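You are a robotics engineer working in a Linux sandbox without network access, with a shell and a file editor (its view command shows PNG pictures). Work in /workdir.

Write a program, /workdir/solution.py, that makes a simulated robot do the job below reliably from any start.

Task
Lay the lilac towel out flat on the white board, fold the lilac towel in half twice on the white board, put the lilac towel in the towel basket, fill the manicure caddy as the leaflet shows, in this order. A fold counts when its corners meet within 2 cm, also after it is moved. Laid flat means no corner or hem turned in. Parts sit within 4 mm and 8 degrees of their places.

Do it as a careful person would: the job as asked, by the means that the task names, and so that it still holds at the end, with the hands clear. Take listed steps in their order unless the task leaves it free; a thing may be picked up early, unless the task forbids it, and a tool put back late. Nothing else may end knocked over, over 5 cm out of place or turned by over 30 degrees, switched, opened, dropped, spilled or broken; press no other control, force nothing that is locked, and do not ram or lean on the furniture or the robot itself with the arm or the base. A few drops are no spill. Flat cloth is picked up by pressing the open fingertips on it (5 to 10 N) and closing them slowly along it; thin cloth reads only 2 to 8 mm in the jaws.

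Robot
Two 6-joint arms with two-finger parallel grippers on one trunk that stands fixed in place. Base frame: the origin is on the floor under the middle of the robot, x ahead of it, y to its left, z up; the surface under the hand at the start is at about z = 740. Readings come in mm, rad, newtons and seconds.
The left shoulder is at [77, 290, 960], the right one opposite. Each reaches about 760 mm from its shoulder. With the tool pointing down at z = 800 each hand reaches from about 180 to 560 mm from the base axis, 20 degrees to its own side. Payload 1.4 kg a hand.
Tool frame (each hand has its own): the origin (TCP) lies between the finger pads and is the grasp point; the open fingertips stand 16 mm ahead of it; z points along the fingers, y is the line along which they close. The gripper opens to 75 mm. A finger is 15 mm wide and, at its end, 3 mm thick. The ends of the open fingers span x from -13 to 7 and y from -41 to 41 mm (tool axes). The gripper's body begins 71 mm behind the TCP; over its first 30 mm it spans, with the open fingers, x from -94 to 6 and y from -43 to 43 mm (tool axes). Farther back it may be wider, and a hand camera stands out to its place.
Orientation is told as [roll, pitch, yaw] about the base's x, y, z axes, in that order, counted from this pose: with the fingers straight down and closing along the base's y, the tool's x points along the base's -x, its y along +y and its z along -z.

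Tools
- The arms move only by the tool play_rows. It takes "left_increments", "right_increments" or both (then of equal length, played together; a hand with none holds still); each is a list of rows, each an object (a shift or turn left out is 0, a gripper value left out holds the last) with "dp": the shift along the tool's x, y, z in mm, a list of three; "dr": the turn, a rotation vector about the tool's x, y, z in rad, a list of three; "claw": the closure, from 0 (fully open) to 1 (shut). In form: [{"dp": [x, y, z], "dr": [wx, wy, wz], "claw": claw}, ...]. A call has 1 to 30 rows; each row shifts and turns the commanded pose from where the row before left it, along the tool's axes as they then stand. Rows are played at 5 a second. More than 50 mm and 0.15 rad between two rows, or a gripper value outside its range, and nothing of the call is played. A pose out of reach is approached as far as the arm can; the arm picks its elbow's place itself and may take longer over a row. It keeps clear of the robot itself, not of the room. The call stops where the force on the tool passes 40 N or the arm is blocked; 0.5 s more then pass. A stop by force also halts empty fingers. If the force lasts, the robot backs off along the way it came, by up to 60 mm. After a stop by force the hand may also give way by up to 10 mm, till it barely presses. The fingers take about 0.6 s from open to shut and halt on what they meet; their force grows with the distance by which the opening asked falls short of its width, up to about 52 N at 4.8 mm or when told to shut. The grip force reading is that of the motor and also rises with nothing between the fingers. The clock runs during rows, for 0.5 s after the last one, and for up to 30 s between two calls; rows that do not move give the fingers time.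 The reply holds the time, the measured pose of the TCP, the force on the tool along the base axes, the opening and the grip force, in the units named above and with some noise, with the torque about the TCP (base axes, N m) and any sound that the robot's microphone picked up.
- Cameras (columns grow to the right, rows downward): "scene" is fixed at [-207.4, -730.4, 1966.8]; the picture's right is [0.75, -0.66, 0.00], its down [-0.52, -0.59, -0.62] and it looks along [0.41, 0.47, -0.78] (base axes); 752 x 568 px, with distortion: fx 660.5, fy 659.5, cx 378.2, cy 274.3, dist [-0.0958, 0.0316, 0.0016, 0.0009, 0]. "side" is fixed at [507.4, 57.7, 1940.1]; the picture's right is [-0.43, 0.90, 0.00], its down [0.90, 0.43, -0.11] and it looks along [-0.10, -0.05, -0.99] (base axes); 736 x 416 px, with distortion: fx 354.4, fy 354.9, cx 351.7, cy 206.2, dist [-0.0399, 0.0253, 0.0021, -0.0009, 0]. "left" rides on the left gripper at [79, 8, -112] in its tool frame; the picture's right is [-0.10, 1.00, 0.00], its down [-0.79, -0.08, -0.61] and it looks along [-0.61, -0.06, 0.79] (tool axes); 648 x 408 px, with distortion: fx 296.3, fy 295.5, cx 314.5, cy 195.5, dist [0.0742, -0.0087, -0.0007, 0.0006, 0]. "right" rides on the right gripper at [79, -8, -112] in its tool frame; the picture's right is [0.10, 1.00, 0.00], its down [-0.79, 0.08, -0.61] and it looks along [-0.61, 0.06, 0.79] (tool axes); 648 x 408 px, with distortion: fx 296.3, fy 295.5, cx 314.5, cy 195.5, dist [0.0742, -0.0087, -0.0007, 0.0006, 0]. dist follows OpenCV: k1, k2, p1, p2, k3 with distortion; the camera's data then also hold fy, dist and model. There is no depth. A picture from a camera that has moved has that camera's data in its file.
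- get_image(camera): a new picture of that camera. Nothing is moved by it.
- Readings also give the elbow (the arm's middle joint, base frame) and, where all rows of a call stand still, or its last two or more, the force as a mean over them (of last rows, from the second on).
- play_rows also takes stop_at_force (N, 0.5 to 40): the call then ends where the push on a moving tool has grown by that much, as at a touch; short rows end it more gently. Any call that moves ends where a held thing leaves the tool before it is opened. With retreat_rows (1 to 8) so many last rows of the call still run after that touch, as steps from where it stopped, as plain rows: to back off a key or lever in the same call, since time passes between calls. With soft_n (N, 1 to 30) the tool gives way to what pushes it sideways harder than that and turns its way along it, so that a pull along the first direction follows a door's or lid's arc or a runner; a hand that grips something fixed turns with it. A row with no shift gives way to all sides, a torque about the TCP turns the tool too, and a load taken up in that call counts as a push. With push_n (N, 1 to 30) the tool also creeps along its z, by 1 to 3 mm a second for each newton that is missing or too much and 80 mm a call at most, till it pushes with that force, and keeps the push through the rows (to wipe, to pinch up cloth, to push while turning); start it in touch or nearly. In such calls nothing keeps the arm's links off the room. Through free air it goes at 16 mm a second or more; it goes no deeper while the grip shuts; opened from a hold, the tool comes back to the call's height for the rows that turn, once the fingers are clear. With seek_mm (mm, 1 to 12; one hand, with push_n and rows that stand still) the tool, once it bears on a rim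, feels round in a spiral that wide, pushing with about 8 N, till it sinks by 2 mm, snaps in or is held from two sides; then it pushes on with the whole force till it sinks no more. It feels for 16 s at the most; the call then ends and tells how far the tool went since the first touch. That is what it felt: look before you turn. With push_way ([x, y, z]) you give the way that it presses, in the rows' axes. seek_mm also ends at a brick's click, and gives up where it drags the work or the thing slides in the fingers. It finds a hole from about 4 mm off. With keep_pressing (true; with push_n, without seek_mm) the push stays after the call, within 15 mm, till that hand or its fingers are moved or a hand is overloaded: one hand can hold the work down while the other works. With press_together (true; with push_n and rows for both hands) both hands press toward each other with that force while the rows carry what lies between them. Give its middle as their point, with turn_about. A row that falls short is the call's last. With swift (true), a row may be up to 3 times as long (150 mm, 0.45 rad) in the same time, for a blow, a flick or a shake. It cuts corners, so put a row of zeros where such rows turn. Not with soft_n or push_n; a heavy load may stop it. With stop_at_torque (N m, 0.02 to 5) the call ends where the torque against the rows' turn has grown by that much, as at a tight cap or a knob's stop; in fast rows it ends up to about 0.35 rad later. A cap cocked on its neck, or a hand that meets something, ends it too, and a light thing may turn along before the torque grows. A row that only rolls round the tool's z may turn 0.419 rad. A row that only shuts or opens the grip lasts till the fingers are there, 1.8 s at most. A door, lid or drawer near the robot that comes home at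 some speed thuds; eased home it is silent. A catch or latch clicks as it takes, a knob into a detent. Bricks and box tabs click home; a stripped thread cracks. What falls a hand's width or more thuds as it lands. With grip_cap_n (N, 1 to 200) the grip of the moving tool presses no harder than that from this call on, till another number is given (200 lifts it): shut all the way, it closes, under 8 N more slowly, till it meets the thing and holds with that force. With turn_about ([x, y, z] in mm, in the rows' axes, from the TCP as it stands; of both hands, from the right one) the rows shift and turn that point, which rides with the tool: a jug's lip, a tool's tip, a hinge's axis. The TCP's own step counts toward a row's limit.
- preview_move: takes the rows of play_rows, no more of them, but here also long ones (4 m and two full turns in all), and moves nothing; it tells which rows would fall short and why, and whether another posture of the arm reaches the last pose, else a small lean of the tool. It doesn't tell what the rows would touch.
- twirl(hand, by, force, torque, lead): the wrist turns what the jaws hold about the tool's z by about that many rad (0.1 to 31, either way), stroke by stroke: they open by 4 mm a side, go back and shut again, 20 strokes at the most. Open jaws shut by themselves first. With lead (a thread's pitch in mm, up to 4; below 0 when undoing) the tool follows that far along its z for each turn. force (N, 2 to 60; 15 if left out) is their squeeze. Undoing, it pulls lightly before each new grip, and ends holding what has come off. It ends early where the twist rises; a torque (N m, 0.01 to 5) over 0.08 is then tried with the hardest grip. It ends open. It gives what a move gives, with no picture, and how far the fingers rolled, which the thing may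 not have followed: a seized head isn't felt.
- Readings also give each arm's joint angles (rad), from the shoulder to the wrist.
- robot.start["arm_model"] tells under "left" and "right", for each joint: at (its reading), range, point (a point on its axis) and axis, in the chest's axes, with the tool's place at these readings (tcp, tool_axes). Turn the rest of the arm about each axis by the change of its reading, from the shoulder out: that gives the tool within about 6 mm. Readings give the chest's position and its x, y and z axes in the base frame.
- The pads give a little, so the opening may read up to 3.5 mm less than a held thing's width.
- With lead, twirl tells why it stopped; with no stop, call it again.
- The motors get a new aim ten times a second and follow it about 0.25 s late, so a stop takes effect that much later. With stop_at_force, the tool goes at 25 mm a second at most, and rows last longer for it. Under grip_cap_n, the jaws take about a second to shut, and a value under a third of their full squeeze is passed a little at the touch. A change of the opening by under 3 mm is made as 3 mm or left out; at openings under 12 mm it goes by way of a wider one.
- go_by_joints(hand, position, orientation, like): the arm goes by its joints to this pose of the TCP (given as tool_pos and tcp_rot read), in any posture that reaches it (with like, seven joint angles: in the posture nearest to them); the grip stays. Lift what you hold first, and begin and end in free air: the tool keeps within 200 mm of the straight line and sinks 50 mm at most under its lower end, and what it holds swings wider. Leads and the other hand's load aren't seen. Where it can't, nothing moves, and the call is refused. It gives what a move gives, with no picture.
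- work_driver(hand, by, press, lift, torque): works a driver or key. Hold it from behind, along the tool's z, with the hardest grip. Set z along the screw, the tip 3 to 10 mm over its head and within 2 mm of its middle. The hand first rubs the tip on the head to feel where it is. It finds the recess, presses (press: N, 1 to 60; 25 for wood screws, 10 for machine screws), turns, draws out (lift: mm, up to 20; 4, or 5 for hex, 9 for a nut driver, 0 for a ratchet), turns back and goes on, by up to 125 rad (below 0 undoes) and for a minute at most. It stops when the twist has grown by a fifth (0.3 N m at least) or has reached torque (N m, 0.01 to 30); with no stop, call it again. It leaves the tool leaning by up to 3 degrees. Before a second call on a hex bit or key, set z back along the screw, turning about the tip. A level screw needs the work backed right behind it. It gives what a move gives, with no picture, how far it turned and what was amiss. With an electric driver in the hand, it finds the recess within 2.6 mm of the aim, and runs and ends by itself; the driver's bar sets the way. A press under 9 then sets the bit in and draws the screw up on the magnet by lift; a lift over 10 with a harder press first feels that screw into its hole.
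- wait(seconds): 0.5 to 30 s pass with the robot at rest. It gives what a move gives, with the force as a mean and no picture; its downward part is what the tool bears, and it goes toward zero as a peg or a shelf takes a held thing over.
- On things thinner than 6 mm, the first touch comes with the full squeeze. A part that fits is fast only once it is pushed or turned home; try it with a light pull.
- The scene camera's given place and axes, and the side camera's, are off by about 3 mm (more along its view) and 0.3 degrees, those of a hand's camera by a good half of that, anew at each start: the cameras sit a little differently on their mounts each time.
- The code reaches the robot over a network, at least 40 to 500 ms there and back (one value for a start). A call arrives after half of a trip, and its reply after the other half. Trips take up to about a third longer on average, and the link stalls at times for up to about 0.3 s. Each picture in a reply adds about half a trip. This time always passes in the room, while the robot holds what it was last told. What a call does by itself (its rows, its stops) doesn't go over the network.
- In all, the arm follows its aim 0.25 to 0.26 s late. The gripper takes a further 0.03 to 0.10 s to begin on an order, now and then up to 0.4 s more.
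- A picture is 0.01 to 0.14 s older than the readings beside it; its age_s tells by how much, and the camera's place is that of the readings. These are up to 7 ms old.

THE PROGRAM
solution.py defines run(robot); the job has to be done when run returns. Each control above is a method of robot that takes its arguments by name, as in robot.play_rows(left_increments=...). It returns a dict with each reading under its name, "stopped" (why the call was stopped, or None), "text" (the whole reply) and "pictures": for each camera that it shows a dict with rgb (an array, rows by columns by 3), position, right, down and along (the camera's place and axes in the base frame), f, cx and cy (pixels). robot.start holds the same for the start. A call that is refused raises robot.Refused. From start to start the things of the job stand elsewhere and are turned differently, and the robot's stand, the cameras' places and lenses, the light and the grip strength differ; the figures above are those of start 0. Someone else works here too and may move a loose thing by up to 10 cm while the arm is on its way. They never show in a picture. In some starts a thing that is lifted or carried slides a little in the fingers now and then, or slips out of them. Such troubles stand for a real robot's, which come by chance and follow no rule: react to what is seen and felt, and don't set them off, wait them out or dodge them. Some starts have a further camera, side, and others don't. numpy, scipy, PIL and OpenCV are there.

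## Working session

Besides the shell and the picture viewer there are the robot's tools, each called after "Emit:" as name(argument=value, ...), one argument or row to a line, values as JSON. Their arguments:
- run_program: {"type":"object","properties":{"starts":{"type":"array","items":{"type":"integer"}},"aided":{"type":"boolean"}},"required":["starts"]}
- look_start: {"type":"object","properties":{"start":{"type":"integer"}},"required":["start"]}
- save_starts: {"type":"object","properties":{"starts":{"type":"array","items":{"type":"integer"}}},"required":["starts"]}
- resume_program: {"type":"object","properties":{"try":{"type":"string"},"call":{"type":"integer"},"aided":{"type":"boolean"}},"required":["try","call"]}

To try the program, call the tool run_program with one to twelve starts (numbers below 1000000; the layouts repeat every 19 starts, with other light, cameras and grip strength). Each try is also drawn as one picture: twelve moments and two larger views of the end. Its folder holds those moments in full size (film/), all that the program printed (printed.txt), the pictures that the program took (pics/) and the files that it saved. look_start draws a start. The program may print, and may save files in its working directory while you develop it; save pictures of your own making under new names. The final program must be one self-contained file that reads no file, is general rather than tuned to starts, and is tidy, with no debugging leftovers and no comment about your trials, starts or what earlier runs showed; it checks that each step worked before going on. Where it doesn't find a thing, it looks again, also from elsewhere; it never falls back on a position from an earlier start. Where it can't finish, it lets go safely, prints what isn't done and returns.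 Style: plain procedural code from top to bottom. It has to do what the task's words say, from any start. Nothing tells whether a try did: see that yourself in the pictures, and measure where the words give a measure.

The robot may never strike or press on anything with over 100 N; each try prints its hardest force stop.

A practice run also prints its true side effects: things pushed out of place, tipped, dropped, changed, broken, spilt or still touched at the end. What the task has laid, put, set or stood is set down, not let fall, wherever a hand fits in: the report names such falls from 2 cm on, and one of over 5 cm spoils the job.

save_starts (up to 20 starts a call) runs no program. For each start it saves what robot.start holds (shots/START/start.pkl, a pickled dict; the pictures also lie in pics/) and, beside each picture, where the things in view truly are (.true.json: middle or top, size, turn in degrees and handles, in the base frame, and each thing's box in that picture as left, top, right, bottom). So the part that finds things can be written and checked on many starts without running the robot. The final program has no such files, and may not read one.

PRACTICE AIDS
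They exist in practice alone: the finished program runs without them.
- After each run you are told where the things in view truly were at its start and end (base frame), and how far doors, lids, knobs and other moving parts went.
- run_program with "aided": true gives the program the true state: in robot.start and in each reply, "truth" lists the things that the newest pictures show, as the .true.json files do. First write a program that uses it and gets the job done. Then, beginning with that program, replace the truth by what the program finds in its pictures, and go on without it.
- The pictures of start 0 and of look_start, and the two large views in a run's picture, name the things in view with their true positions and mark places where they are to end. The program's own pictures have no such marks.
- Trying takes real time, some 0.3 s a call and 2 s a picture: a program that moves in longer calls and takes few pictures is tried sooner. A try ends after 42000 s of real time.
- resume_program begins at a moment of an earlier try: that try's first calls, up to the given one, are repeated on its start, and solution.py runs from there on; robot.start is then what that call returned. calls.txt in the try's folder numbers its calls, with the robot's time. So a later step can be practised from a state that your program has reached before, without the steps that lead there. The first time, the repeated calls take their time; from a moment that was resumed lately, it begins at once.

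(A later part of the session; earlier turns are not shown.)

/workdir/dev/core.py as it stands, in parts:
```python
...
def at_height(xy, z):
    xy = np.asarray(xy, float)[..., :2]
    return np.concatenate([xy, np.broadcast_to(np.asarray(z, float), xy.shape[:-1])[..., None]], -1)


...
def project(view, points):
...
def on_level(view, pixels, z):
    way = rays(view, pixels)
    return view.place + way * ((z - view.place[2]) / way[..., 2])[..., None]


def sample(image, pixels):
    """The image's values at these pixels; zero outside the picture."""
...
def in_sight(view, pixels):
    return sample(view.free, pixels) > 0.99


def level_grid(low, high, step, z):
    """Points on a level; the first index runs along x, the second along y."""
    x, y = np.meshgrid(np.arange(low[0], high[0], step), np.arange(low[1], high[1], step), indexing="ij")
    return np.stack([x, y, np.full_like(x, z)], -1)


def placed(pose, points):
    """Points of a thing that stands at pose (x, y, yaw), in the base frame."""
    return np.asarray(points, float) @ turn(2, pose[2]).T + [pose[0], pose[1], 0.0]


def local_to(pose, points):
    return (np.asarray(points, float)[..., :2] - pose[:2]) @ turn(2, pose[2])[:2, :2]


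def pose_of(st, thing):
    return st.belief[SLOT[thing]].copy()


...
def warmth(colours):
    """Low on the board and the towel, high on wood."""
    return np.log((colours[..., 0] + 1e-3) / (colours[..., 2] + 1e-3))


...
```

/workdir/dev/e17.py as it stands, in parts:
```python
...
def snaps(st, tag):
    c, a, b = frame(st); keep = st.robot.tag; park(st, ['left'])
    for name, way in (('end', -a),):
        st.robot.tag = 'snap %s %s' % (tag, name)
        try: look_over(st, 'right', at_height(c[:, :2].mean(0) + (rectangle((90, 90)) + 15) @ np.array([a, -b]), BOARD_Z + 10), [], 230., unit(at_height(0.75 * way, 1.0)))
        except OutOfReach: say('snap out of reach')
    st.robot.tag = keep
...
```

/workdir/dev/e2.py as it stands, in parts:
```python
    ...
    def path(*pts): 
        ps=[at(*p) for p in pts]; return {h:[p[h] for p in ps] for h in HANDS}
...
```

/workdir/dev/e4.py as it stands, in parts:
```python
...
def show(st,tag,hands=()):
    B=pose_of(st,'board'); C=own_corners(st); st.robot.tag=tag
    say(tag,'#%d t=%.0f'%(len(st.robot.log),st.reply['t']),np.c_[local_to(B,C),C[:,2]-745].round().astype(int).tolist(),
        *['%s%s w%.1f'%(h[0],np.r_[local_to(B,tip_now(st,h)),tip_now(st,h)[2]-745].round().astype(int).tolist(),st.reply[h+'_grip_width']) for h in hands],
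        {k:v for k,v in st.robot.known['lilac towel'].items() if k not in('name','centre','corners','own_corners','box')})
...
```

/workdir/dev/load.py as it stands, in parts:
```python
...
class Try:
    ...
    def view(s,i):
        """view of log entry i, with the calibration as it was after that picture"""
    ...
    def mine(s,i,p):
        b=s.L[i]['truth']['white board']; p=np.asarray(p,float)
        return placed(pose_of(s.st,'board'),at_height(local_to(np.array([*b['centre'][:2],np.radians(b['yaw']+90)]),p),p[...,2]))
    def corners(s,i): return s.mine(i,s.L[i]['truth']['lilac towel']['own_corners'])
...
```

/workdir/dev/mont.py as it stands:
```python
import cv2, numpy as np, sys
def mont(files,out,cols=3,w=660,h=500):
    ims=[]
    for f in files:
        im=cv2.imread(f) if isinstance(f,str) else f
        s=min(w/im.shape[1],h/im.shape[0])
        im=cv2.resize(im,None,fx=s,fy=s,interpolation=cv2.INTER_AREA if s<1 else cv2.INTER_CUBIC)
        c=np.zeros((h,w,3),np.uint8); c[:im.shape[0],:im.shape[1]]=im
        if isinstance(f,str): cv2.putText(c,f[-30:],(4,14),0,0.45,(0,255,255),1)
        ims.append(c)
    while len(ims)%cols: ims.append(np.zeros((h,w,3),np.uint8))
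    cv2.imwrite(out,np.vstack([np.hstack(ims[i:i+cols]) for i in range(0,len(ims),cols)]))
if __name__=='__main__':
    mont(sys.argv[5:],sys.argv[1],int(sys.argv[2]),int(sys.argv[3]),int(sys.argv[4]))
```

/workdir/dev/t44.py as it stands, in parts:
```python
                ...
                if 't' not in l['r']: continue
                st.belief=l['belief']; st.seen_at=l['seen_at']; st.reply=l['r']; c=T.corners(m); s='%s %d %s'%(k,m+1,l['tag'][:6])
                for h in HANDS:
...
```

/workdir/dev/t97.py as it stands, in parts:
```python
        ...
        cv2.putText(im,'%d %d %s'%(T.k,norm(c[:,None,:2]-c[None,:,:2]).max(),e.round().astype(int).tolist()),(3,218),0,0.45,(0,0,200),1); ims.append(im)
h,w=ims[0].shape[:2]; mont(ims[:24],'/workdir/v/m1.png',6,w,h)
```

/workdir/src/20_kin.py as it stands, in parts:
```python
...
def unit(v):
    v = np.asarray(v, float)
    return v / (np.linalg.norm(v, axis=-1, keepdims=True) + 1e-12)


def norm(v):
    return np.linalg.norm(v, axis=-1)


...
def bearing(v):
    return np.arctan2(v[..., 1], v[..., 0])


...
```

```bash
cd /workdir/dev; cat > t98.py <<'E'
from load import *
# collect the close views of the stack: /tmp/snaps.pkl
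out=[]
for d in sorted(glob.glob('/workdir/runs/02[5-9]_start*')+glob.glob('/workdir/runs/03*_start*')):
    if not os.path.exists(d+'/log.pkl'): continue
    T=Try(d); L=T.L
    for j in T.shots:
        if not (L[j]['tag'].startswith('snap') or L[j]['tag']=='in_basket'): continue
        v=T.view(j); c=T.corners(j); box=T.mine(j,L[j]['truth']['lilac towel']['corners'])[:,:2]; m=box.mean(0)
        ways=unit(box-np.roll(box,1,0)); a=ways[norm(box-np.roll(box,1,0)).argmax()]; a=a*np.sign(a@(m-c[:,:2].mean(0)))
        del v.soft
        out.append(dict(d=d[-12:],j=j,tag=L[j]['tag'],v=v,c=c[np.argsort(c[:,2])],a=a,board=pose_of(T.st,'board')))
pickle.dump(out,open('/tmp/snaps.pkl','wb'))
E
python3 t98.py; cat > t99.py <<'E'
from load import *
ims=[]
for s in pickle.load(open('/tmp/snaps.pkl','rb')):
        if s['tag'] not in sys.argv[1:]: continue
        v,c,a=s['v'],s['c'],s['a']
        pose=np.r_[np.median(c[:,:2],0),bearing(a)]; g=placed(pose,level_grid((-35,-30),(45,50),0.4,760)); im=sample(v.rgb,project(v,g))[...,::-1]
        ref=np.median(im[150:190,150:190].reshape(-1,3),0); im=np.clip(im/ref*200,0,255).astype(np.uint8).copy()
        for p in c:
            q=(local_to(pose,on_level(v,project(v,p),760))+(35,30))/0.4
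            cv2.circle(im,(int(q[1]),int(q[0])),1,[(255,0,0),(0,160,0),(0,200,255),(0,0,255)][int((c[:,2]<p[2]).sum())],-1)
        e=v.place-c.mean(0); e=np.r_[local_to(np.r_[0,0,pose[2]],e),e[2]]
        cv2.putText(im,'%s %d %s'%(s['d'][-3:],norm(c[:,None,:2]-c[None,:,:2]).max(),e.round().astype(int).tolist()),(3,194),0,0.42,(0,0,200),1); ims.append(im)
h,w=ims[0].shape[:2]; mont(ims,'/workdir/v/m1.png',7,w,h)
E
python3 t99.py 'snap basket above'
```

```text
(no output)
```

View /workdir/v/m1.png

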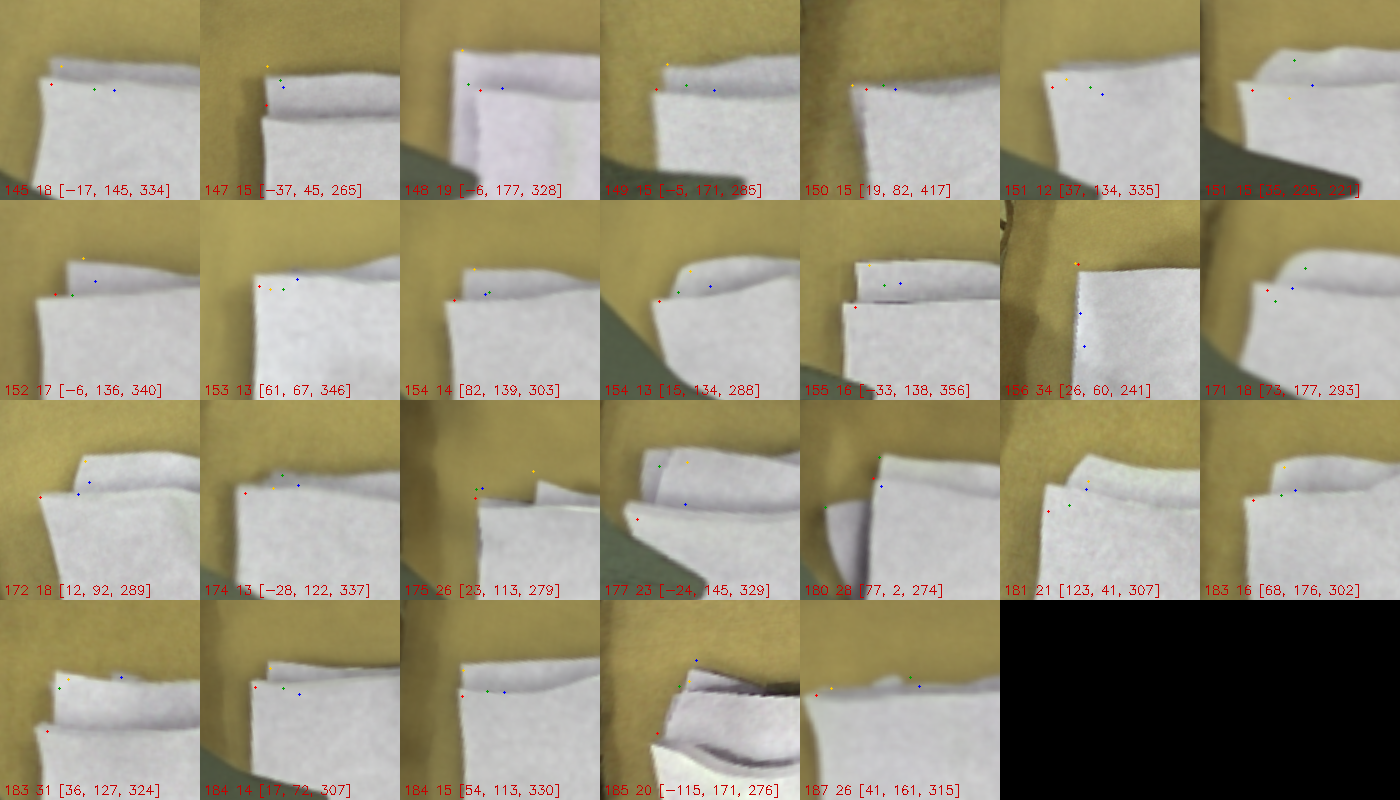

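```bash
cd /workdir/dev; python3 t99.py 'snap basket outside' 'snap board above' 'snap board outside'
```

```text
(no output)
```

View /workdir/v/m1.png

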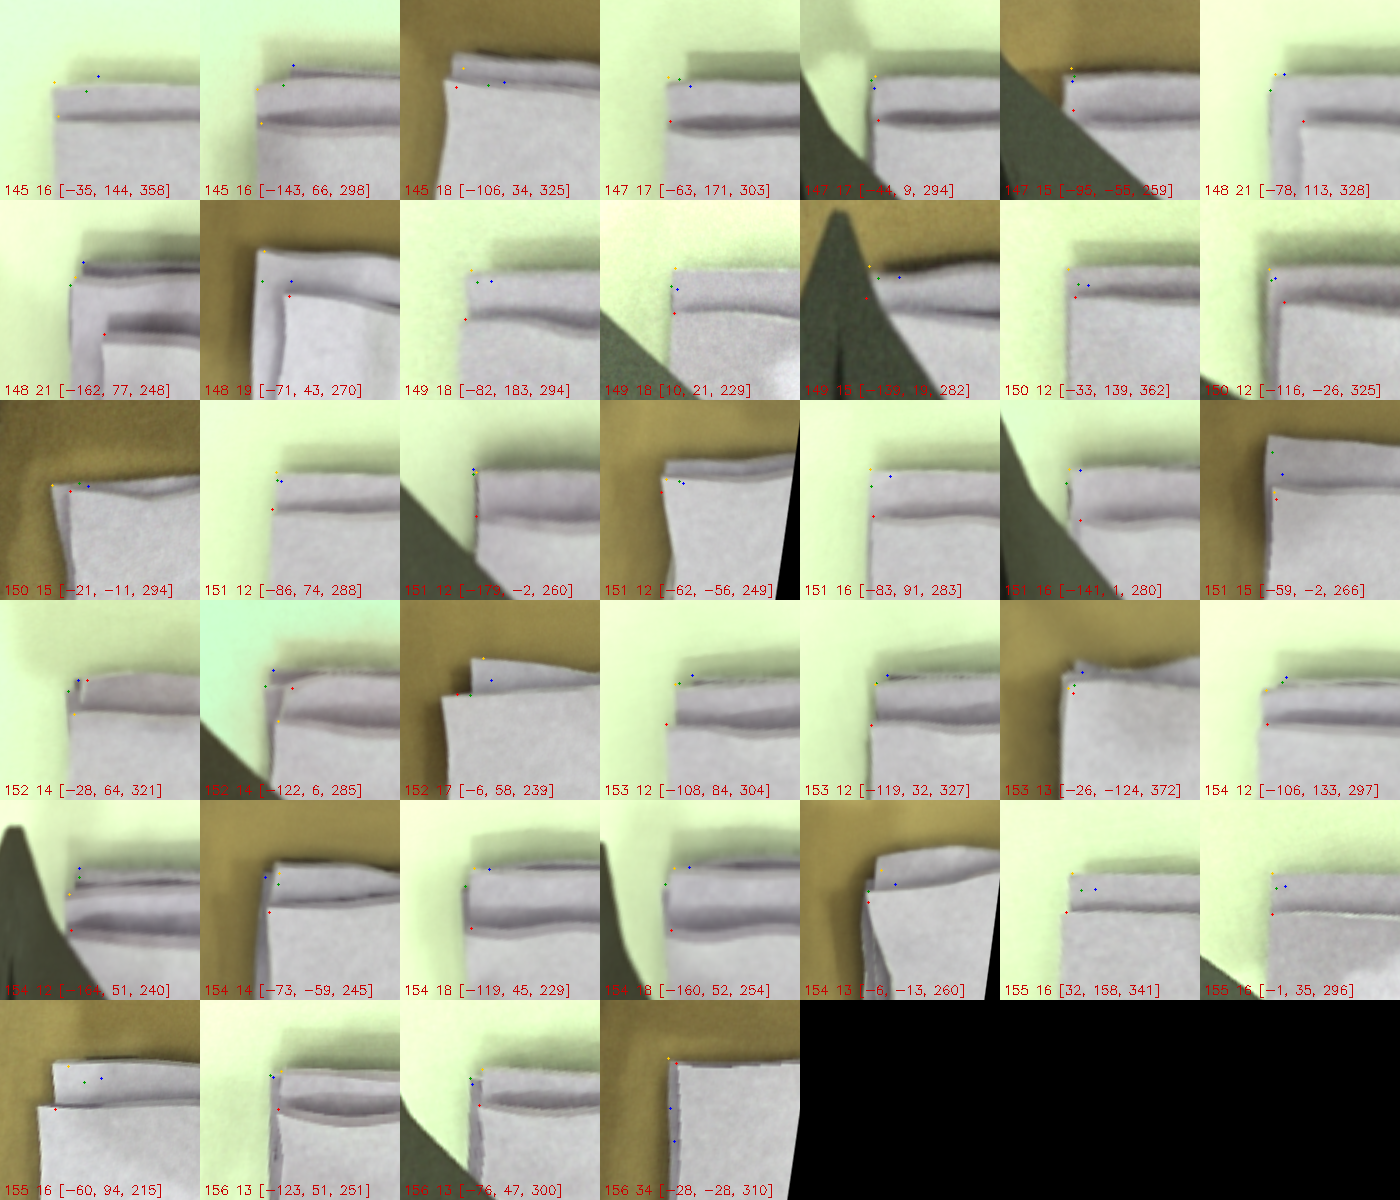

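```bash
cd /workdir/dev; cat > ply.py <<'E'
from core import *
STEP=0.5
def ply_corners(view, place, sides, least=0.008, blur=1.6, arm=14, need=0.75, show=None):
    steps = np.arange(-32, 48, STEP)
    grid = place + steps[:, None, None] * sides[0] + steps[None, :, None] * sides[1]
    pixels = project(view, at_height(grid, 762.0))
    colours = sample(view.soft, pixels)
    level = np.log(colours @ [0.2, 0.8, 1.0] + 1)
    slopes = [ndimage.gaussian_filter(level, blur, order) / STEP for order in ((1, 0), (0, 1))]
    cloth = ndimage.gaussian_filter((warmth(colours) < 0.45) * 1.0, 1.0) > 0.5
    cloth &= in_sight(view, pixels)
    arms = []; E=[]
    for axis, (slope, other) in enumerate((slopes, slopes[::-1])):
        edge = (slope == ndimage.maximum_filter1d(slope, 5, axis)) & (slope > least) & (slope > 1.2 * np.abs(other)) & np.roll(cloth, -4, axis)
        E.append(edge)
        near = ndimage.gaussian_filter1d(ndimage.maximum_filter1d(edge * 1.0, 5, axis), 0.8, axis)
        arms.append(np.roll(ndimage.uniform_filter1d(near, arm, 1 - axis), -(arm // 2 + 3), 1 - axis))
    score = np.minimum(*arms)
    labels, count = ndimage.label(score > need)
    cells = np.array(ndimage.center_of_mass(score - need, labels, np.arange(1, count + 1))).reshape(-1, 2)
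    found = steps[0] + cells * STEP
    if show is not None: show.update(colours=colours, E=E, score=score, cells=cells, slopes=slopes)
    return found
E
cat > t100.py <<'E'
from load import *
import ply
ims=[]; kw=eval(os.environ.get('KW','{}'))
for s in pickle.load(open('/tmp/snaps.pkl','rb')):
        if s['tag'] not in sys.argv[1:]: continue
        v,c,a=s['v'],s['c'],s['a']; v.soft=cv2.GaussianBlur(v.rgb.astype(np.float32),(0,0),0.7)+3
        sides=np.array([a,[-a[1],a[0]]]); place=np.median(c[:,:2],0); show={}
        f=ply.ply_corners(v,place,sides,show=show,**kw)
        im=show['colours'][...,::-1]; ref=np.median(im[120:150,120:150].reshape(-1,3),0); im=np.clip(im/ref*200,0,255).astype(np.uint8).copy()
        im[show['E'][0]]=(255,120,0); im[show['E'][1]]=(0,170,0)
        im=cv2.resize(im,None,fx=1.25,fy=1.25,interpolation=cv2.INTER_NEAREST)
        for q in show['cells']*1.25: cv2.circle(im,(int(q[1]),int(q[0])),4,(0,0,255),1)
        V=norm(f[:,None]-f[None]).max(initial=0)
        cv2.putText(im,'%s true %d seen %d'%(s['d'][-3:],norm(c[:,None,:2]-c[None,:,:2]).max(),V),(3,194),0,0.45,(0,0,200),1); ims.append(im)
h,w=ims[0].shape[:2]; mont(ims[:42],'/workdir/v/m1.png',7,w,h)
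E
python3 t100.py 'snap basket above' 'snap basket outside'
```

```text
(no output)
```

View /workdir/v/m1.png

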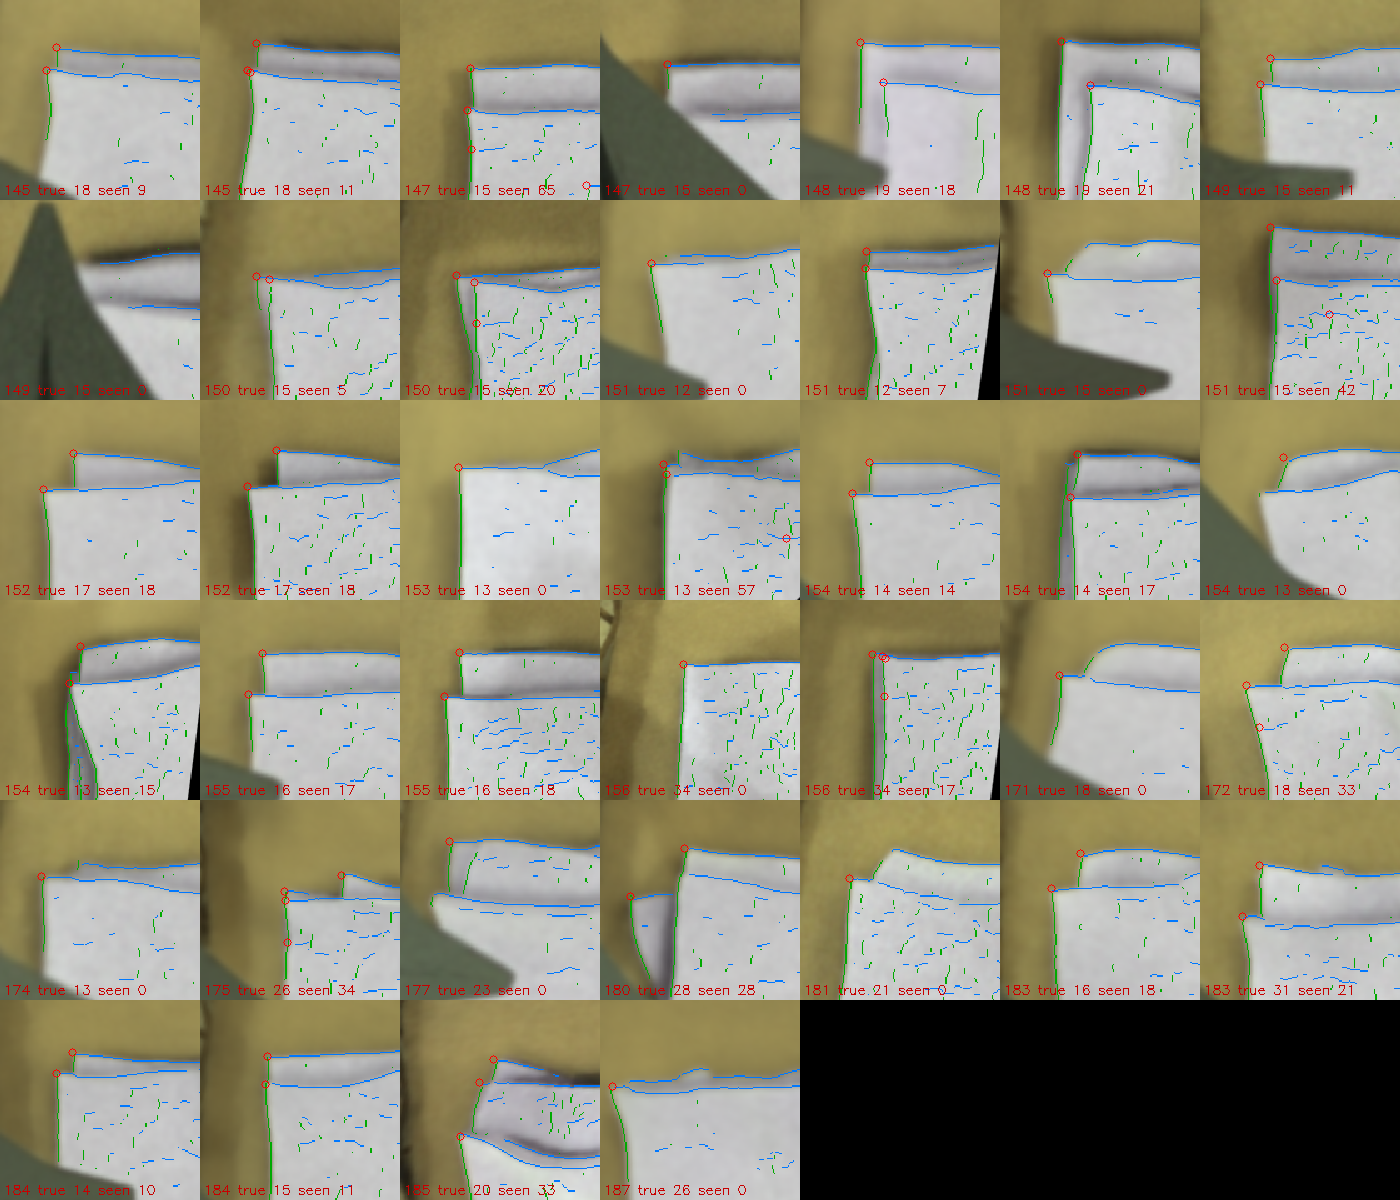

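```bash
cd /workdir/dev; cat > ply.py <<'E'
from core import *
STEP=0.5
def ply_corners(view, place, sides, least=0.006, blur=1.8, along=2.6, need=0.7, within=7, show=None):
    steps = np.arange(-32, 48, STEP)
    pixels = project(view, at_height(place + steps[:, None, None] * sides[0] + steps[None, :, None] * sides[1], 762.0))
    colours = sample(view.soft, pixels)
    level = np.log(colours @ [0.2, 0.8, 1.0] + 1)
    cloth = ndimage.binary_dilation(warmth(colours) < 0.45, iterations=2) & ndimage.binary_erosion(in_sight(view, pixels), iterations=4)
    slopes = np.array([ndimage.gaussian_filter(level, np.roll((blur, along), axis), np.roll((1, 0), axis)) / STEP for axis in (0, 1)])
    edges = []
    for axis, (slope, other) in enumerate((slopes, slopes[::-1])):
        ridge = (slope == ndimage.maximum_filter1d(slope, 5, axis)) & (slope > np.maximum(least, 0.8 * np.abs(other))) & cloth
        labels, count = ndimage.label(ridge, np.ones((3, 3)))
        edges.append([np.argwhere(labels == k) for k in 1 + np.flatnonzero(ndimage.sum(slope - least, labels, np.arange(1, count + 1)) > need)])
    cells = []
    for axis in (0, 1):
        for edge in edges[axis]:
            end = edge[edge[:, 1 - axis].argmin()]
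            if any(norm(other - end).min() < within for other in edges[1 - axis]): cells.append(end)
    cells = np.array(cells).reshape(-1, 2)
    found = steps[0] + cells * STEP
    if show is not None:
        E = np.zeros((2,) + level.shape, bool)
        for axis in (0, 1):
            for e in edges[axis]: E[axis][tuple(e.T)] = True
        show.update(colours=colours, E=E, cells=cells, slopes=slopes)
    return found
E
KW="dict(need=0.35)" python3 t100.py 'snap basket above' 'snap basket outside'
```

```text
(no output)
```

View /workdir/v/m1.png

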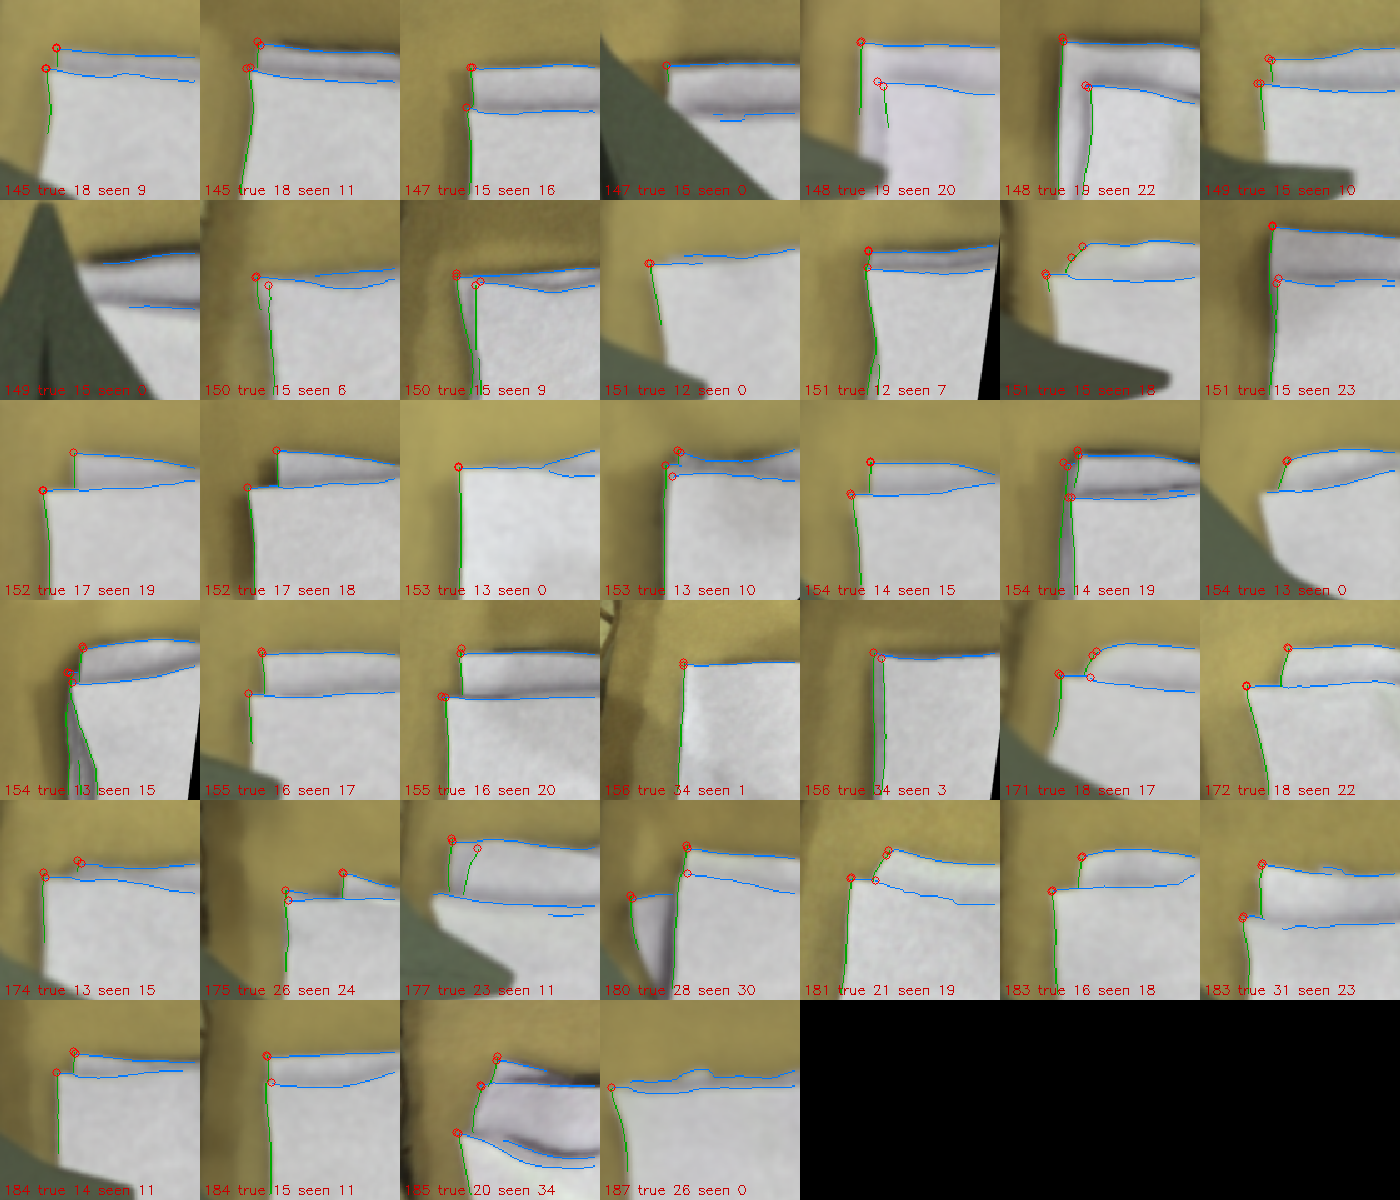

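```bash
cd /workdir/dev; KW="dict(need=0.35)" python3 t100.py 'snap basket end' 'in_basket'; python3 - <<'E'
import pickle,numpy as np
np.set_printoptions(precision=1,suppress=True,linewidth=220)
R=pickle.load(open('/tmp/pa.pkl','rb')); rng=np.random.default_rng(0)
sp=lambda c: np.linalg.norm(c[...,:,None,:2]-c[...,None,:,:2],axis=-1).max((-1,-2))
res=[]
for run in ('025','028','030'):
    S=[r for r in R if r['d'][:3]==run and r['w']<56 and sp(r['P'][-1])<30]; P=np.array([r['P'][-1,:,:2] for r in S]); P-=P.mean(1,keepdims=True); res.append(P-P.mean(0))
res=np.concatenate(res).reshape(-1,8); C=res.T@res/(len(res)-3)
n=40000; N=0.9*rng.multivariate_normal(np.zeros(8),C,n).reshape(-1,4,2)
z=np.array([3,8.5,16,22.])+rng.normal(size=(n,4))*[0.3,0.7,3,3]
def seen(P,k,ky,scale):
    A=P.copy(); A[...,0]+=k*z; A[...,1]-=ky*z
    vis=np.ones((len(P),4),bool)
    for i in range(3):
        for j in range(i+1,4): vis[:,i]&=~((A[:,j,0]<A[:,i,0]+3)&(A[:,j,1]>A[:,i,1]-3))
    E=(A+rng.normal(size=A.shape)*1.0)*[scale,1]
    return (np.linalg.norm(E[:,:,None]-E[:,None],axis=-1)*(vis[:,:,None]&vis[:,None])).max((1,2))
for name,m in (('029',np.array([[0,0],[.7,2.2],[-6.9,.6],[4,6.3]])),('y0',np.array([[0,0],[.7,-.8],[-6.9,-.9],[4,1.8]])),('back',np.array([[0,0],[.7,-.8],[-6.9,-2.7],[4,0]])),('back2',np.array([[0,0],[.7,-.8],[-6.9,-5],[4,-2.5]]))):
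  P=m+N; s=sp(P); print(name,'fail %.3f'%(s>20).mean())
  top=seen(P,0,0,1); 
  for label,V in (('top',top),('+end55 .4',np.maximum(top,seen(P,0.7,0,0.4))),('+end55 .5',np.maximum(top,seen(P,0.7,0,0.5))),('+end45 .4',np.maximum(top,seen(P,1,0,0.4))),('end55 .65',seen(P,.7,0,.65)),('end70 .8',seen(P,.36,0,.8))):
    print('  %10s'%label,*['thr %d: redo %.2f fail %.3f |'%(t,(V>t).mean(),(s[V<=t]>20).mean()) for t in (16,17,18,19)])
E
```

```text
029 fail 0.193
         top thr 16: redo 0.37 fail 0.050 | thr 17: redo 0.30 fail 0.052 | thr 18: redo 0.24 fail 0.056 | thr 19: redo 0.19 fail 0.063 |
   +end55 .4 thr 16: redo 0.42 fail 0.024 | thr 17: redo 0.35 fail 0.028 | thr 18: redo 0.28 fail 0.034 | thr 19: redo 0.22 fail 0.044 |
   +end55 .5 thr 16: redo 0.44 fail 0.024 | thr 17: redo 0.36 fail 0.028 | thr 18: redo 0.29 fail 0.033 | thr 19: redo 0.23 fail 0.042 |
   +end45 .4 thr 16: redo 0.47 fail 0.015 | thr 17: redo 0.39 fail 0.019 | thr 18: redo 0.31 fail 0.024 | thr 19: redo 0.24 fail 0.034 |
   end55 .65 thr 16: redo 0.37 fail 0.052 | thr 17: redo 0.29 fail 0.064 | thr 18: redo 0.22 fail 0.080 | thr 19: redo 0.16 fail 0.099 |
    end70 .8 thr 16: redo 0.34 fail 0.044 | thr 17: redo 0.26 fail 0.052 | thr 18: redo 0.20 fail 0.065 | thr 19: redo 0.16 fail 0.082 |
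y0 fail 0.143
         top thr 16: redo 0.32 fail 0.026 | thr 17: redo 0.26 fail 0.027 | thr 18: redo 0.20 fail 0.030 | thr 19: redo 0.16 fail 0.035 |
   +end55 .4 thr 16: redo 0.35 fail 0.012 | thr 17: redo 0.28 fail 0.014 | thr 18: redo 0.22 fail 0.017 | thr 19: redo 0.18 fail 0.024 |
   +end55 .5 thr 16: redo 0.36 fail 0.012 | thr 17: redo 0.29 fail 0.013 | thr 18: redo 0.23 fail 0.017 | thr 19: redo 0.18 fail 0.023 |
   +end45 .4 thr 16: redo 0.38 fail 0.007 | thr 17: redo 0.30 fail 0.009 | thr 18: redo 0.24 fail 0.013 | thr 19: redo 0.19 fail 0.020 |
   end55 .65 thr 16: redo 0.28 fail 0.035 | thr 17: redo 0.21 fail 0.047 | thr 18: redo 0.15 fail 0.060 | thr 19: redo 0.11 fail 0.075 |
    end70 .8 thr 16: redo 0.27 fail 0.025 | thr 17: redo 0.21 fail 0.032 | thr 18: redo 0.15 fail 0.044 | thr 19: redo 0.11 fail 0.059 |
back fail 0.148
         top thr 16: redo 0.34 fail 0.014 | thr 17: redo 0.28 fail 0.016 | thr 18: redo 0.22 fail 0.018 | thr 19: redo 0.18 fail 0.024 |
   +end55 .4 thr 16: redo 0.36 fail 0.006 | thr 17: redo 0.30 fail 0.008 | thr 18: redo 0.24 fail 0.010 | thr 19: redo 0.19 fail 0.016 |
   +end55 .5 thr 16: redo 0.37 fail 0.006 | thr 17: redo 0.30 fail 0.008 | thr 18: redo 0.24 fail 0.010 | thr 19: redo 0.19 fail 0.016 |
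   +end45 .4 thr 16: redo 0.38 fail 0.004 | thr 17: redo 0.31 fail 0.006 | thr 18: redo 0.25 fail 0.009 | thr 19: redo 0.20 fail 0.015 |
   end55 .65 thr 16: redo 0.29 fail 0.030 | thr 17: redo 0.21 fail 0.043 | thr 18: redo 0.15 fail 0.057 | thr 19: redo 0.11 fail 0.072 |
    end70 .8 thr 16: redo 0.28 fail 0.016 | thr 17: redo 0.21 fail 0.024 | thr 18: redo 0.16 fail 0.037 | thr 19: redo 0.12 fail 0.054 |
back2 fail 0.171
         top thr 16: redo 0.37 fail 0.007 | thr 17: redo 0.31 fail 0.008 | thr 18: redo 0.26 fail 0.011 | thr 19: redo 0.21 fail 0.017 |
   +end55 .4 thr 16: redo 0.39 fail 0.003 | thr 17: redo 0.33 fail 0.004 | thr 18: redo 0.27 fail 0.007 | thr 19: redo 0.22 fail 0.012 |
   +end55 .5 thr 16: redo 0.40 fail 0.003 | thr 17: redo 0.33 fail 0.004 | thr 18: redo 0.27 fail 0.006 | thr 19: redo 0.22 fail 0.012 |
   +end45 .4 thr 16: redo 0.40 fail 0.002 | thr 17: redo 0.33 fail 0.003 | thr 18: redo 0.27 fail 0.006 | thr 19: redo 0.22 fail 0.012 |
   end55 .65 thr 16: redo 0.32 fail 0.026 | thr 17: redo 0.24 fail 0.040 | thr 18: redo 0.18 fail 0.056 | thr 19: redo 0.14 fail 0.073 |
    end70 .8 thr 16: redo 0.31 fail 0.013 | thr 17: redo 0.24 fail 0.022 | thr 18: redo 0.19 fail 0.035 | thr 19: redo 0.15 fail 0.053 |
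```

View /workdir/v/m1.png

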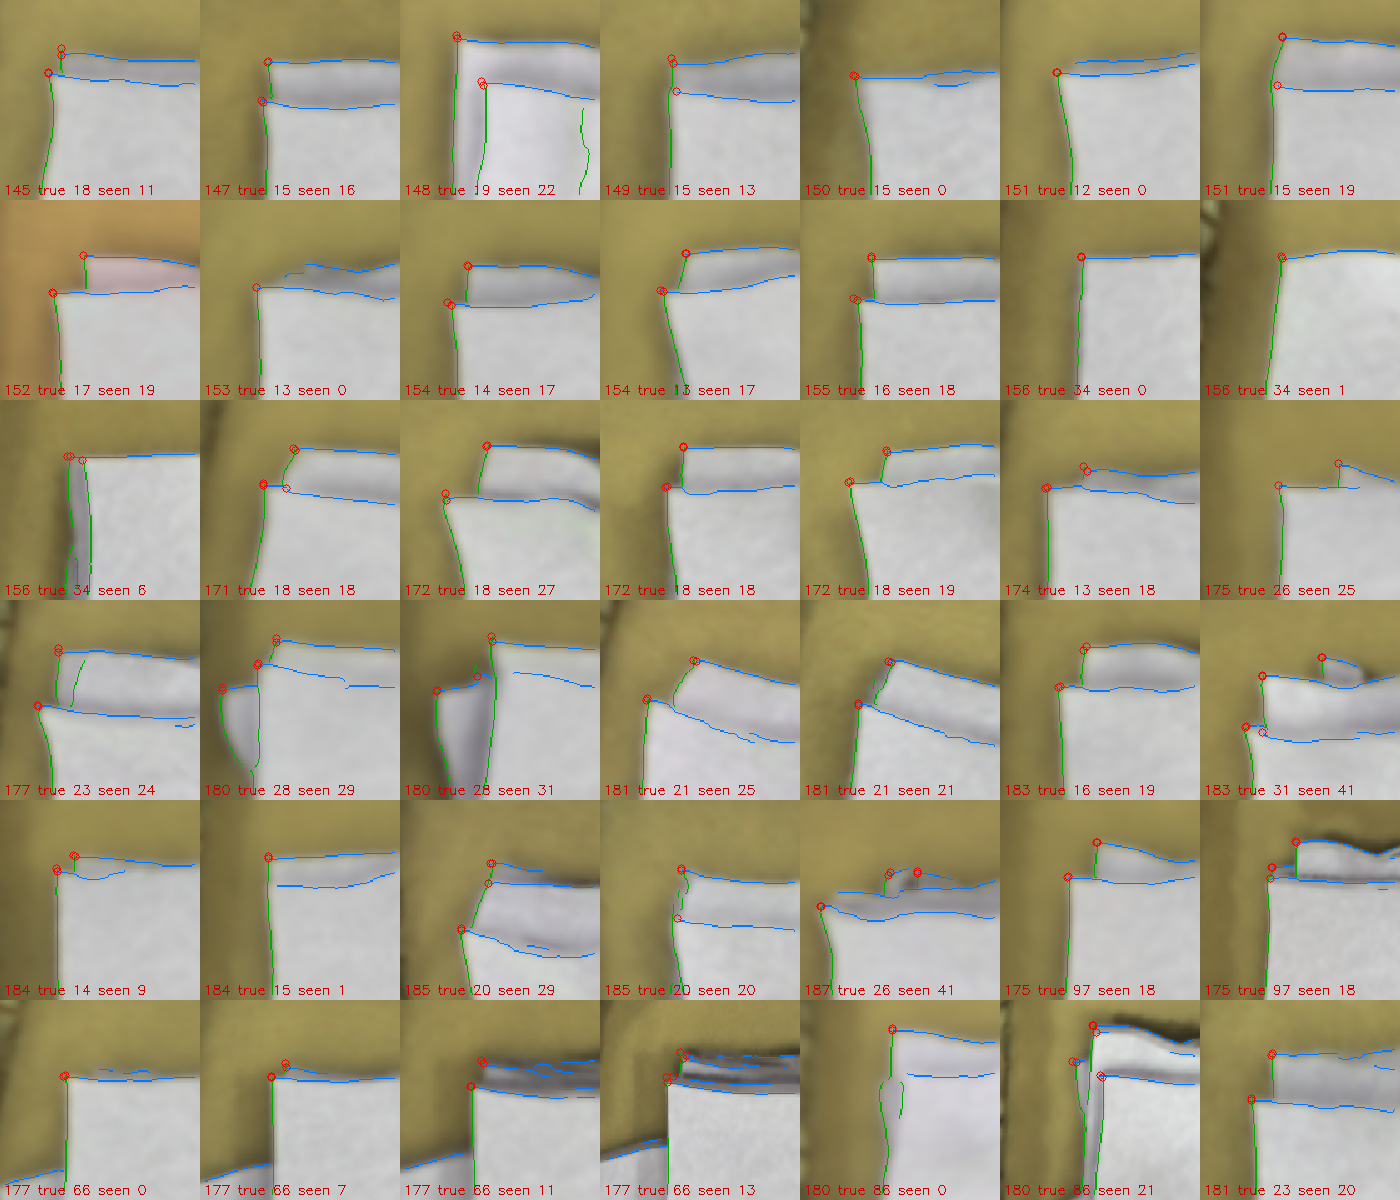

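```bash
cd /workdir/dev; cat > t101.py <<'E'
import pickle,glob,os,numpy as np
for d in sorted(glob.glob('/workdir/runs/01[4-7]_start*')+glob.glob('/workdir/runs/02[4-9]_start*'))+sorted(glob.glob('/workdir/runs/030*_start*')):
    if not os.path.exists(d+'/log.pkl'): continue
    L=pickle.load(open(d+'/log.pkl','rb'))
    for e in [i for i,l in enumerate(L) if l['tag']=='put_away' and L[i-1]['tag']=='pinch']:
        try: end=[i for i in range(e,len(L)) if L[i]['tag']!='put_away'][0]-1
        except IndexError: continue
        if end-e<4: continue
        c=np.array(L[end]['truth']['lilac towel']['own_corners']); s=np.linalg.norm(c[:,None,:2]-c[None,:,:2],axis=-1).max()
        w=[L[i]['r']['right_grip_width'] for i in range(e-2,end-1) if 't' in L[i]['r']]; f=[L[i]['r']['right_grip_force'] for i in range(e-2,end-1) if 't' in L[i]['r']]
        print(d[-12:],'open %2.0f spread %3.0f'%(L[e-3]['r']['right_grip_width'],s),'drop %.2f'%(np.mean(w[1:3])-np.mean(w[-2:])),'%.2f'%(w[0]-w[-2]),w,'F',f[1],f[-1], '<<<' if s>32 else '')
E
python3 t101.py
```

```text
/014_start57 open 62 spread  25 drop 0.40 0.80 [9.0, 8.6, 8.6, 8.2, 8.2] F 52.0 52.3 
/014_start60 open 62 spread  16 drop 0.40 0.40 [8.4, 8.4, 8.4, 8.0, 8.0] F 46.5 44.2 
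/014_start62 open 62 spread  33 drop 1.00 1.70 [9.9, 9.2, 9.2, 8.2, 8.2] F 50.4 46.0 <<<
/014_start65 open 62 spread  57 drop 0.40 0.60 [8.5, 8.3, 8.3, 7.9, 7.9] F 49.9 48.3 <<<
/014_start69 open 62 spread  17 drop 0.30 0.40 [8.2, 8.1, 8.1, 7.8, 7.8] F 56.8 54.2 
/014_start72 open 61 spread   9 drop 0.35 1.40 [9.3, 8.2, 8.2, 7.9, 7.8] F 46.5 44.6 
/014_start73 open 62 spread  22 drop 0.30 0.60 [9.0, 8.7, 8.7, 8.4, 8.4] F 59.2 59.0 
/015_start76 open 62 spread  22 drop 0.00 0.00 [8.0, 8.0, 8.0, 8.0, 8.0] F 43.9 43.6 
/015_start76 open 62 spread  23 drop 0.00 1.00 [11.2, 10.2, 10.2, 10.2, 10.2] F 46.3 46.6 
/015_start76 open 62 spread 137 drop 0.00 0.40 [9.0, 8.6, 8.6, 8.6, 8.6] F 17.4 16.8 <<<
/015_start77 open 62 spread  19 drop 0.15 1.10 [9.2, 8.1, 8.1, 8.1, 7.8] F 49.4 48.7 
/015_start79 open 62 spread 117 drop 0.00 0.40 [7.2, 6.8, 6.8, 6.8, 6.8] F 36.4 36.8 <<<
/015_start80 open 62 spread  29 drop 0.00 0.40 [9.0, 8.6, 8.6, 8.6, 8.6] F 48.1 47.4 
/015_start83 open 62 spread  20 drop 0.00 0.30 [11.8, 11.8, 11.5, 11.5, 11.8] F 51.1 50.2 
/015_start84 open 62 spread  16 drop 0.10 0.50 [8.5, 8.2, 8.0, 8.0, 8.0, 8.0] F 32.7 31.6 
/015_start93 open 62 spread  16 drop 0.30 1.20 [9.6, 8.7, 8.7, 8.4, 8.4] F 46.7 45.4 
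/015_start94 open 63 spread  14 drop 0.15 0.80 [11.2, 10.7, 10.4, 10.4, 10.4] F 57.8 56.8 
/016_start98 open 54 spread  21 drop 0.30 1.10 [8.9, 8.1, 8.1, 7.8, 7.8] F 45.9 45.1 
017_start114 open 65 spread  34 drop 0.60 0.60 [11.2, 11.2, 11.2, 10.6, 10.6] F 51.8 49.8 <<<
017_start119 open 65 spread  18 drop 0.20 0.80 [9.0, 8.4, 8.4, 8.2, 8.2] F 52.7 51.9 
017_start120 open 65 spread  36 drop 0.50 0.60 [11.6, 11.4, 11.6, 11.0, 11.0] F 50.3 48.1 <<<
025_start145 open 50 spread  18 drop 0.15 1.00 [8.8, 8.1, 8.1, 7.8, 7.8, 8.1] F 37.1 37.3 
025_start147 open 50 spread  15 drop 0.10 0.40 [8.5, 8.1, 8.1, 8.1, 8.1, 7.9] F 26.7 27.1 
025_start148 open 50 spread  19 drop 0.30 0.70 [8.3, 7.9, 7.9, 7.9, 7.6, 7.6] F 39.0 37.6 
025_start149 open 51 spread  16 drop 0.20 0.80 [8.9, 8.5, 8.5, 8.5, 8.1, 8.5] F 26.4 26.8 
025_start150 open 50 spread  15 drop 0.20 1.00 [8.0, 7.2, 7.2, 7.0, 7.0, 7.0] F 45.6 44.1 
025_start151 open 51 spread  13 drop 0.00 1.00 [8.4, 7.4, 7.4, 7.4, 7.4, 7.4] F 40.3 40.1 
025_start151 open 50 spread  16 drop 0.15 0.70 [8.8, 8.3, 8.3, 8.1, 8.1, 8.2] F 30.4 30.2 
025_start152 open 51 spread  17 drop 0.15 2.90 [10.7, 7.8, 8.1, 7.8, 7.8, 7.8] F 32.0 31.1 
025_start153 open 51 spread  13 drop 0.40 1.10 [8.3, 7.6, 7.6, 7.2, 7.2, 7.2] F 47.0 45.9 
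025_start154 open 50 spread  15 drop 0.30 0.80 [8.2, 7.7, 7.7, 7.4, 7.4, 7.4] F 50.4 49.0 
025_start154 open 51 spread  14 drop 0.20 0.70 [8.2, 7.8, 7.8, 7.5, 7.5, 7.7] F 56.5 55.8 
025_start155 open 50 spread  17 drop 0.00 0.50 [8.1, 7.6, 7.6, 7.6, 7.6, 7.6] F 36.0 36.1 
025_start156 open 50 spread  35 drop 0.80 1.90 [8.5, 7.4, 7.4, 6.7, 6.6, 6.6] F 39.1 35.3 <<<
028_start171 open 53 spread  18 drop 0.30 0.70 [8.2, 7.8, 7.8, 7.5, 7.5, 7.5] F 41.0 39.5 
028_start172 open 60 spread  18 drop 1.10 2.00 [10.8, 9.9, 9.9, 8.8, 8.8, 8.8] F 43.0 38.5 
028_start174 open 53 spread  13 drop 0.40 0.60 [8.2, 8.0, 8.0, 7.8, 7.6, 7.6] F 40.8 39.1 
028_start175 open 52 spread  27 drop 0.40 0.60 [8.4, 8.2, 8.2, 7.8, 7.8, 7.8] F 28.5 25.9 
028_start177 open 61 spread  24 drop 0.40 1.90 [14.7, 13.2, 13.2, 12.8, 12.8, 12.8] F 38.5 36.1 
028_start180 open 61 spread  29 drop 0.10 1.60 [9.8, 8.4, 8.5, 8.4, 8.2, 8.5] F 45.1 45.5 
028_start181 open 61 spread  21 drop 0.95 1.90 [10.8, 10.0, 10.0, 8.9, 8.9, 9.2] F 46.6 42.0 
028_start183 open 52 spread  17 drop 0.50 0.90 [8.7, 8.3, 8.3, 8.1, 7.8, 7.8] F 40.4 39.0 
028_start183 open 61 spread  31 drop 0.20 1.10 [8.7, 7.8, 7.8, 7.6, 7.6, 7.6] F 54.0 52.9 
028_start184 open 60 spread  14 drop 0.20 0.40 [8.6, 8.4, 8.4, 8.2, 8.2, 8.2] F 29.3 26.2 
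028_start184 open 53 spread  15 drop 0.30 1.00 [8.2, 7.4, 7.6, 7.0, 7.2, 7.2] F 52.2 51.0 
028_start185 open 61 spread  20 drop 0.70 1.60 [13.4, 12.5, 12.5, 11.8, 11.8, 11.8] F 49.5 45.4 
028_start187 open 53 spread  26 drop 0.40 0.90 [8.7, 8.3, 8.3, 8.0, 7.8, 8.0] F 42.3 40.3 
030_start175 open 51 spread  97 drop 0.90 1.70 [8.4, 7.6, 7.6, 6.7, 6.7, 6.7] F 35.3 30.4 <<<
030_start177 open 51 spread  67 drop 0.80 2.00 [8.8, 7.7, 7.7, 7.5, 6.8, 7.0] F 42.5 38.9 <<<
030_start180 open 51 spread  87 drop 0.65 1.40 [8.2, 7.5, 7.5, 6.7, 6.8, 6.9] F 33.5 31.3 <<<
030_start181 open 50 spread  23 drop 0.30 0.50 [7.8, 7.6, 7.6, 7.3, 7.3, 7.3] F 51.1 49.7 
030_start183 open 51 spread  17 drop 0.45 0.40 [7.1, 6.9, 6.9, 6.7, 6.7, 6.2] F 49.9 45.3 
030_start184 open 50 spread  95 drop 0.70 1.30 [8.0, 7.4, 7.4, 6.7, 6.7, 6.7] F 35.1 30.5 <<<
030_start185 open 50 spread  13 drop 0.20 0.90 [8.3, 7.4, 7.4, 7.4, 7.4, 7.0] F 36.9 34.6 
030_start190 open 50 spread   7 drop 0.15 0.30 [7.9, 7.6, 7.9, 7.6, 7.6, 7.6] F 42.0 40.2 
030_start191 open 50 spread  11 drop 0.35 0.00 [7.2, 6.8, 7.2, 7.2, 7.2, 6.1] F 45.9 40.7 
030_start193 open 50 spread  17 drop 0.00 0.40 [7.8, 7.4, 7.4, 7.4, 7.4, 7.4] F 45.7 44.1 
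030_start197 open 51 spread  47 drop 0.10 2.20 [8.9, 6.8, 6.8, 6.7, 6.7, 6.7] F 44.4 44.2 <<<
```

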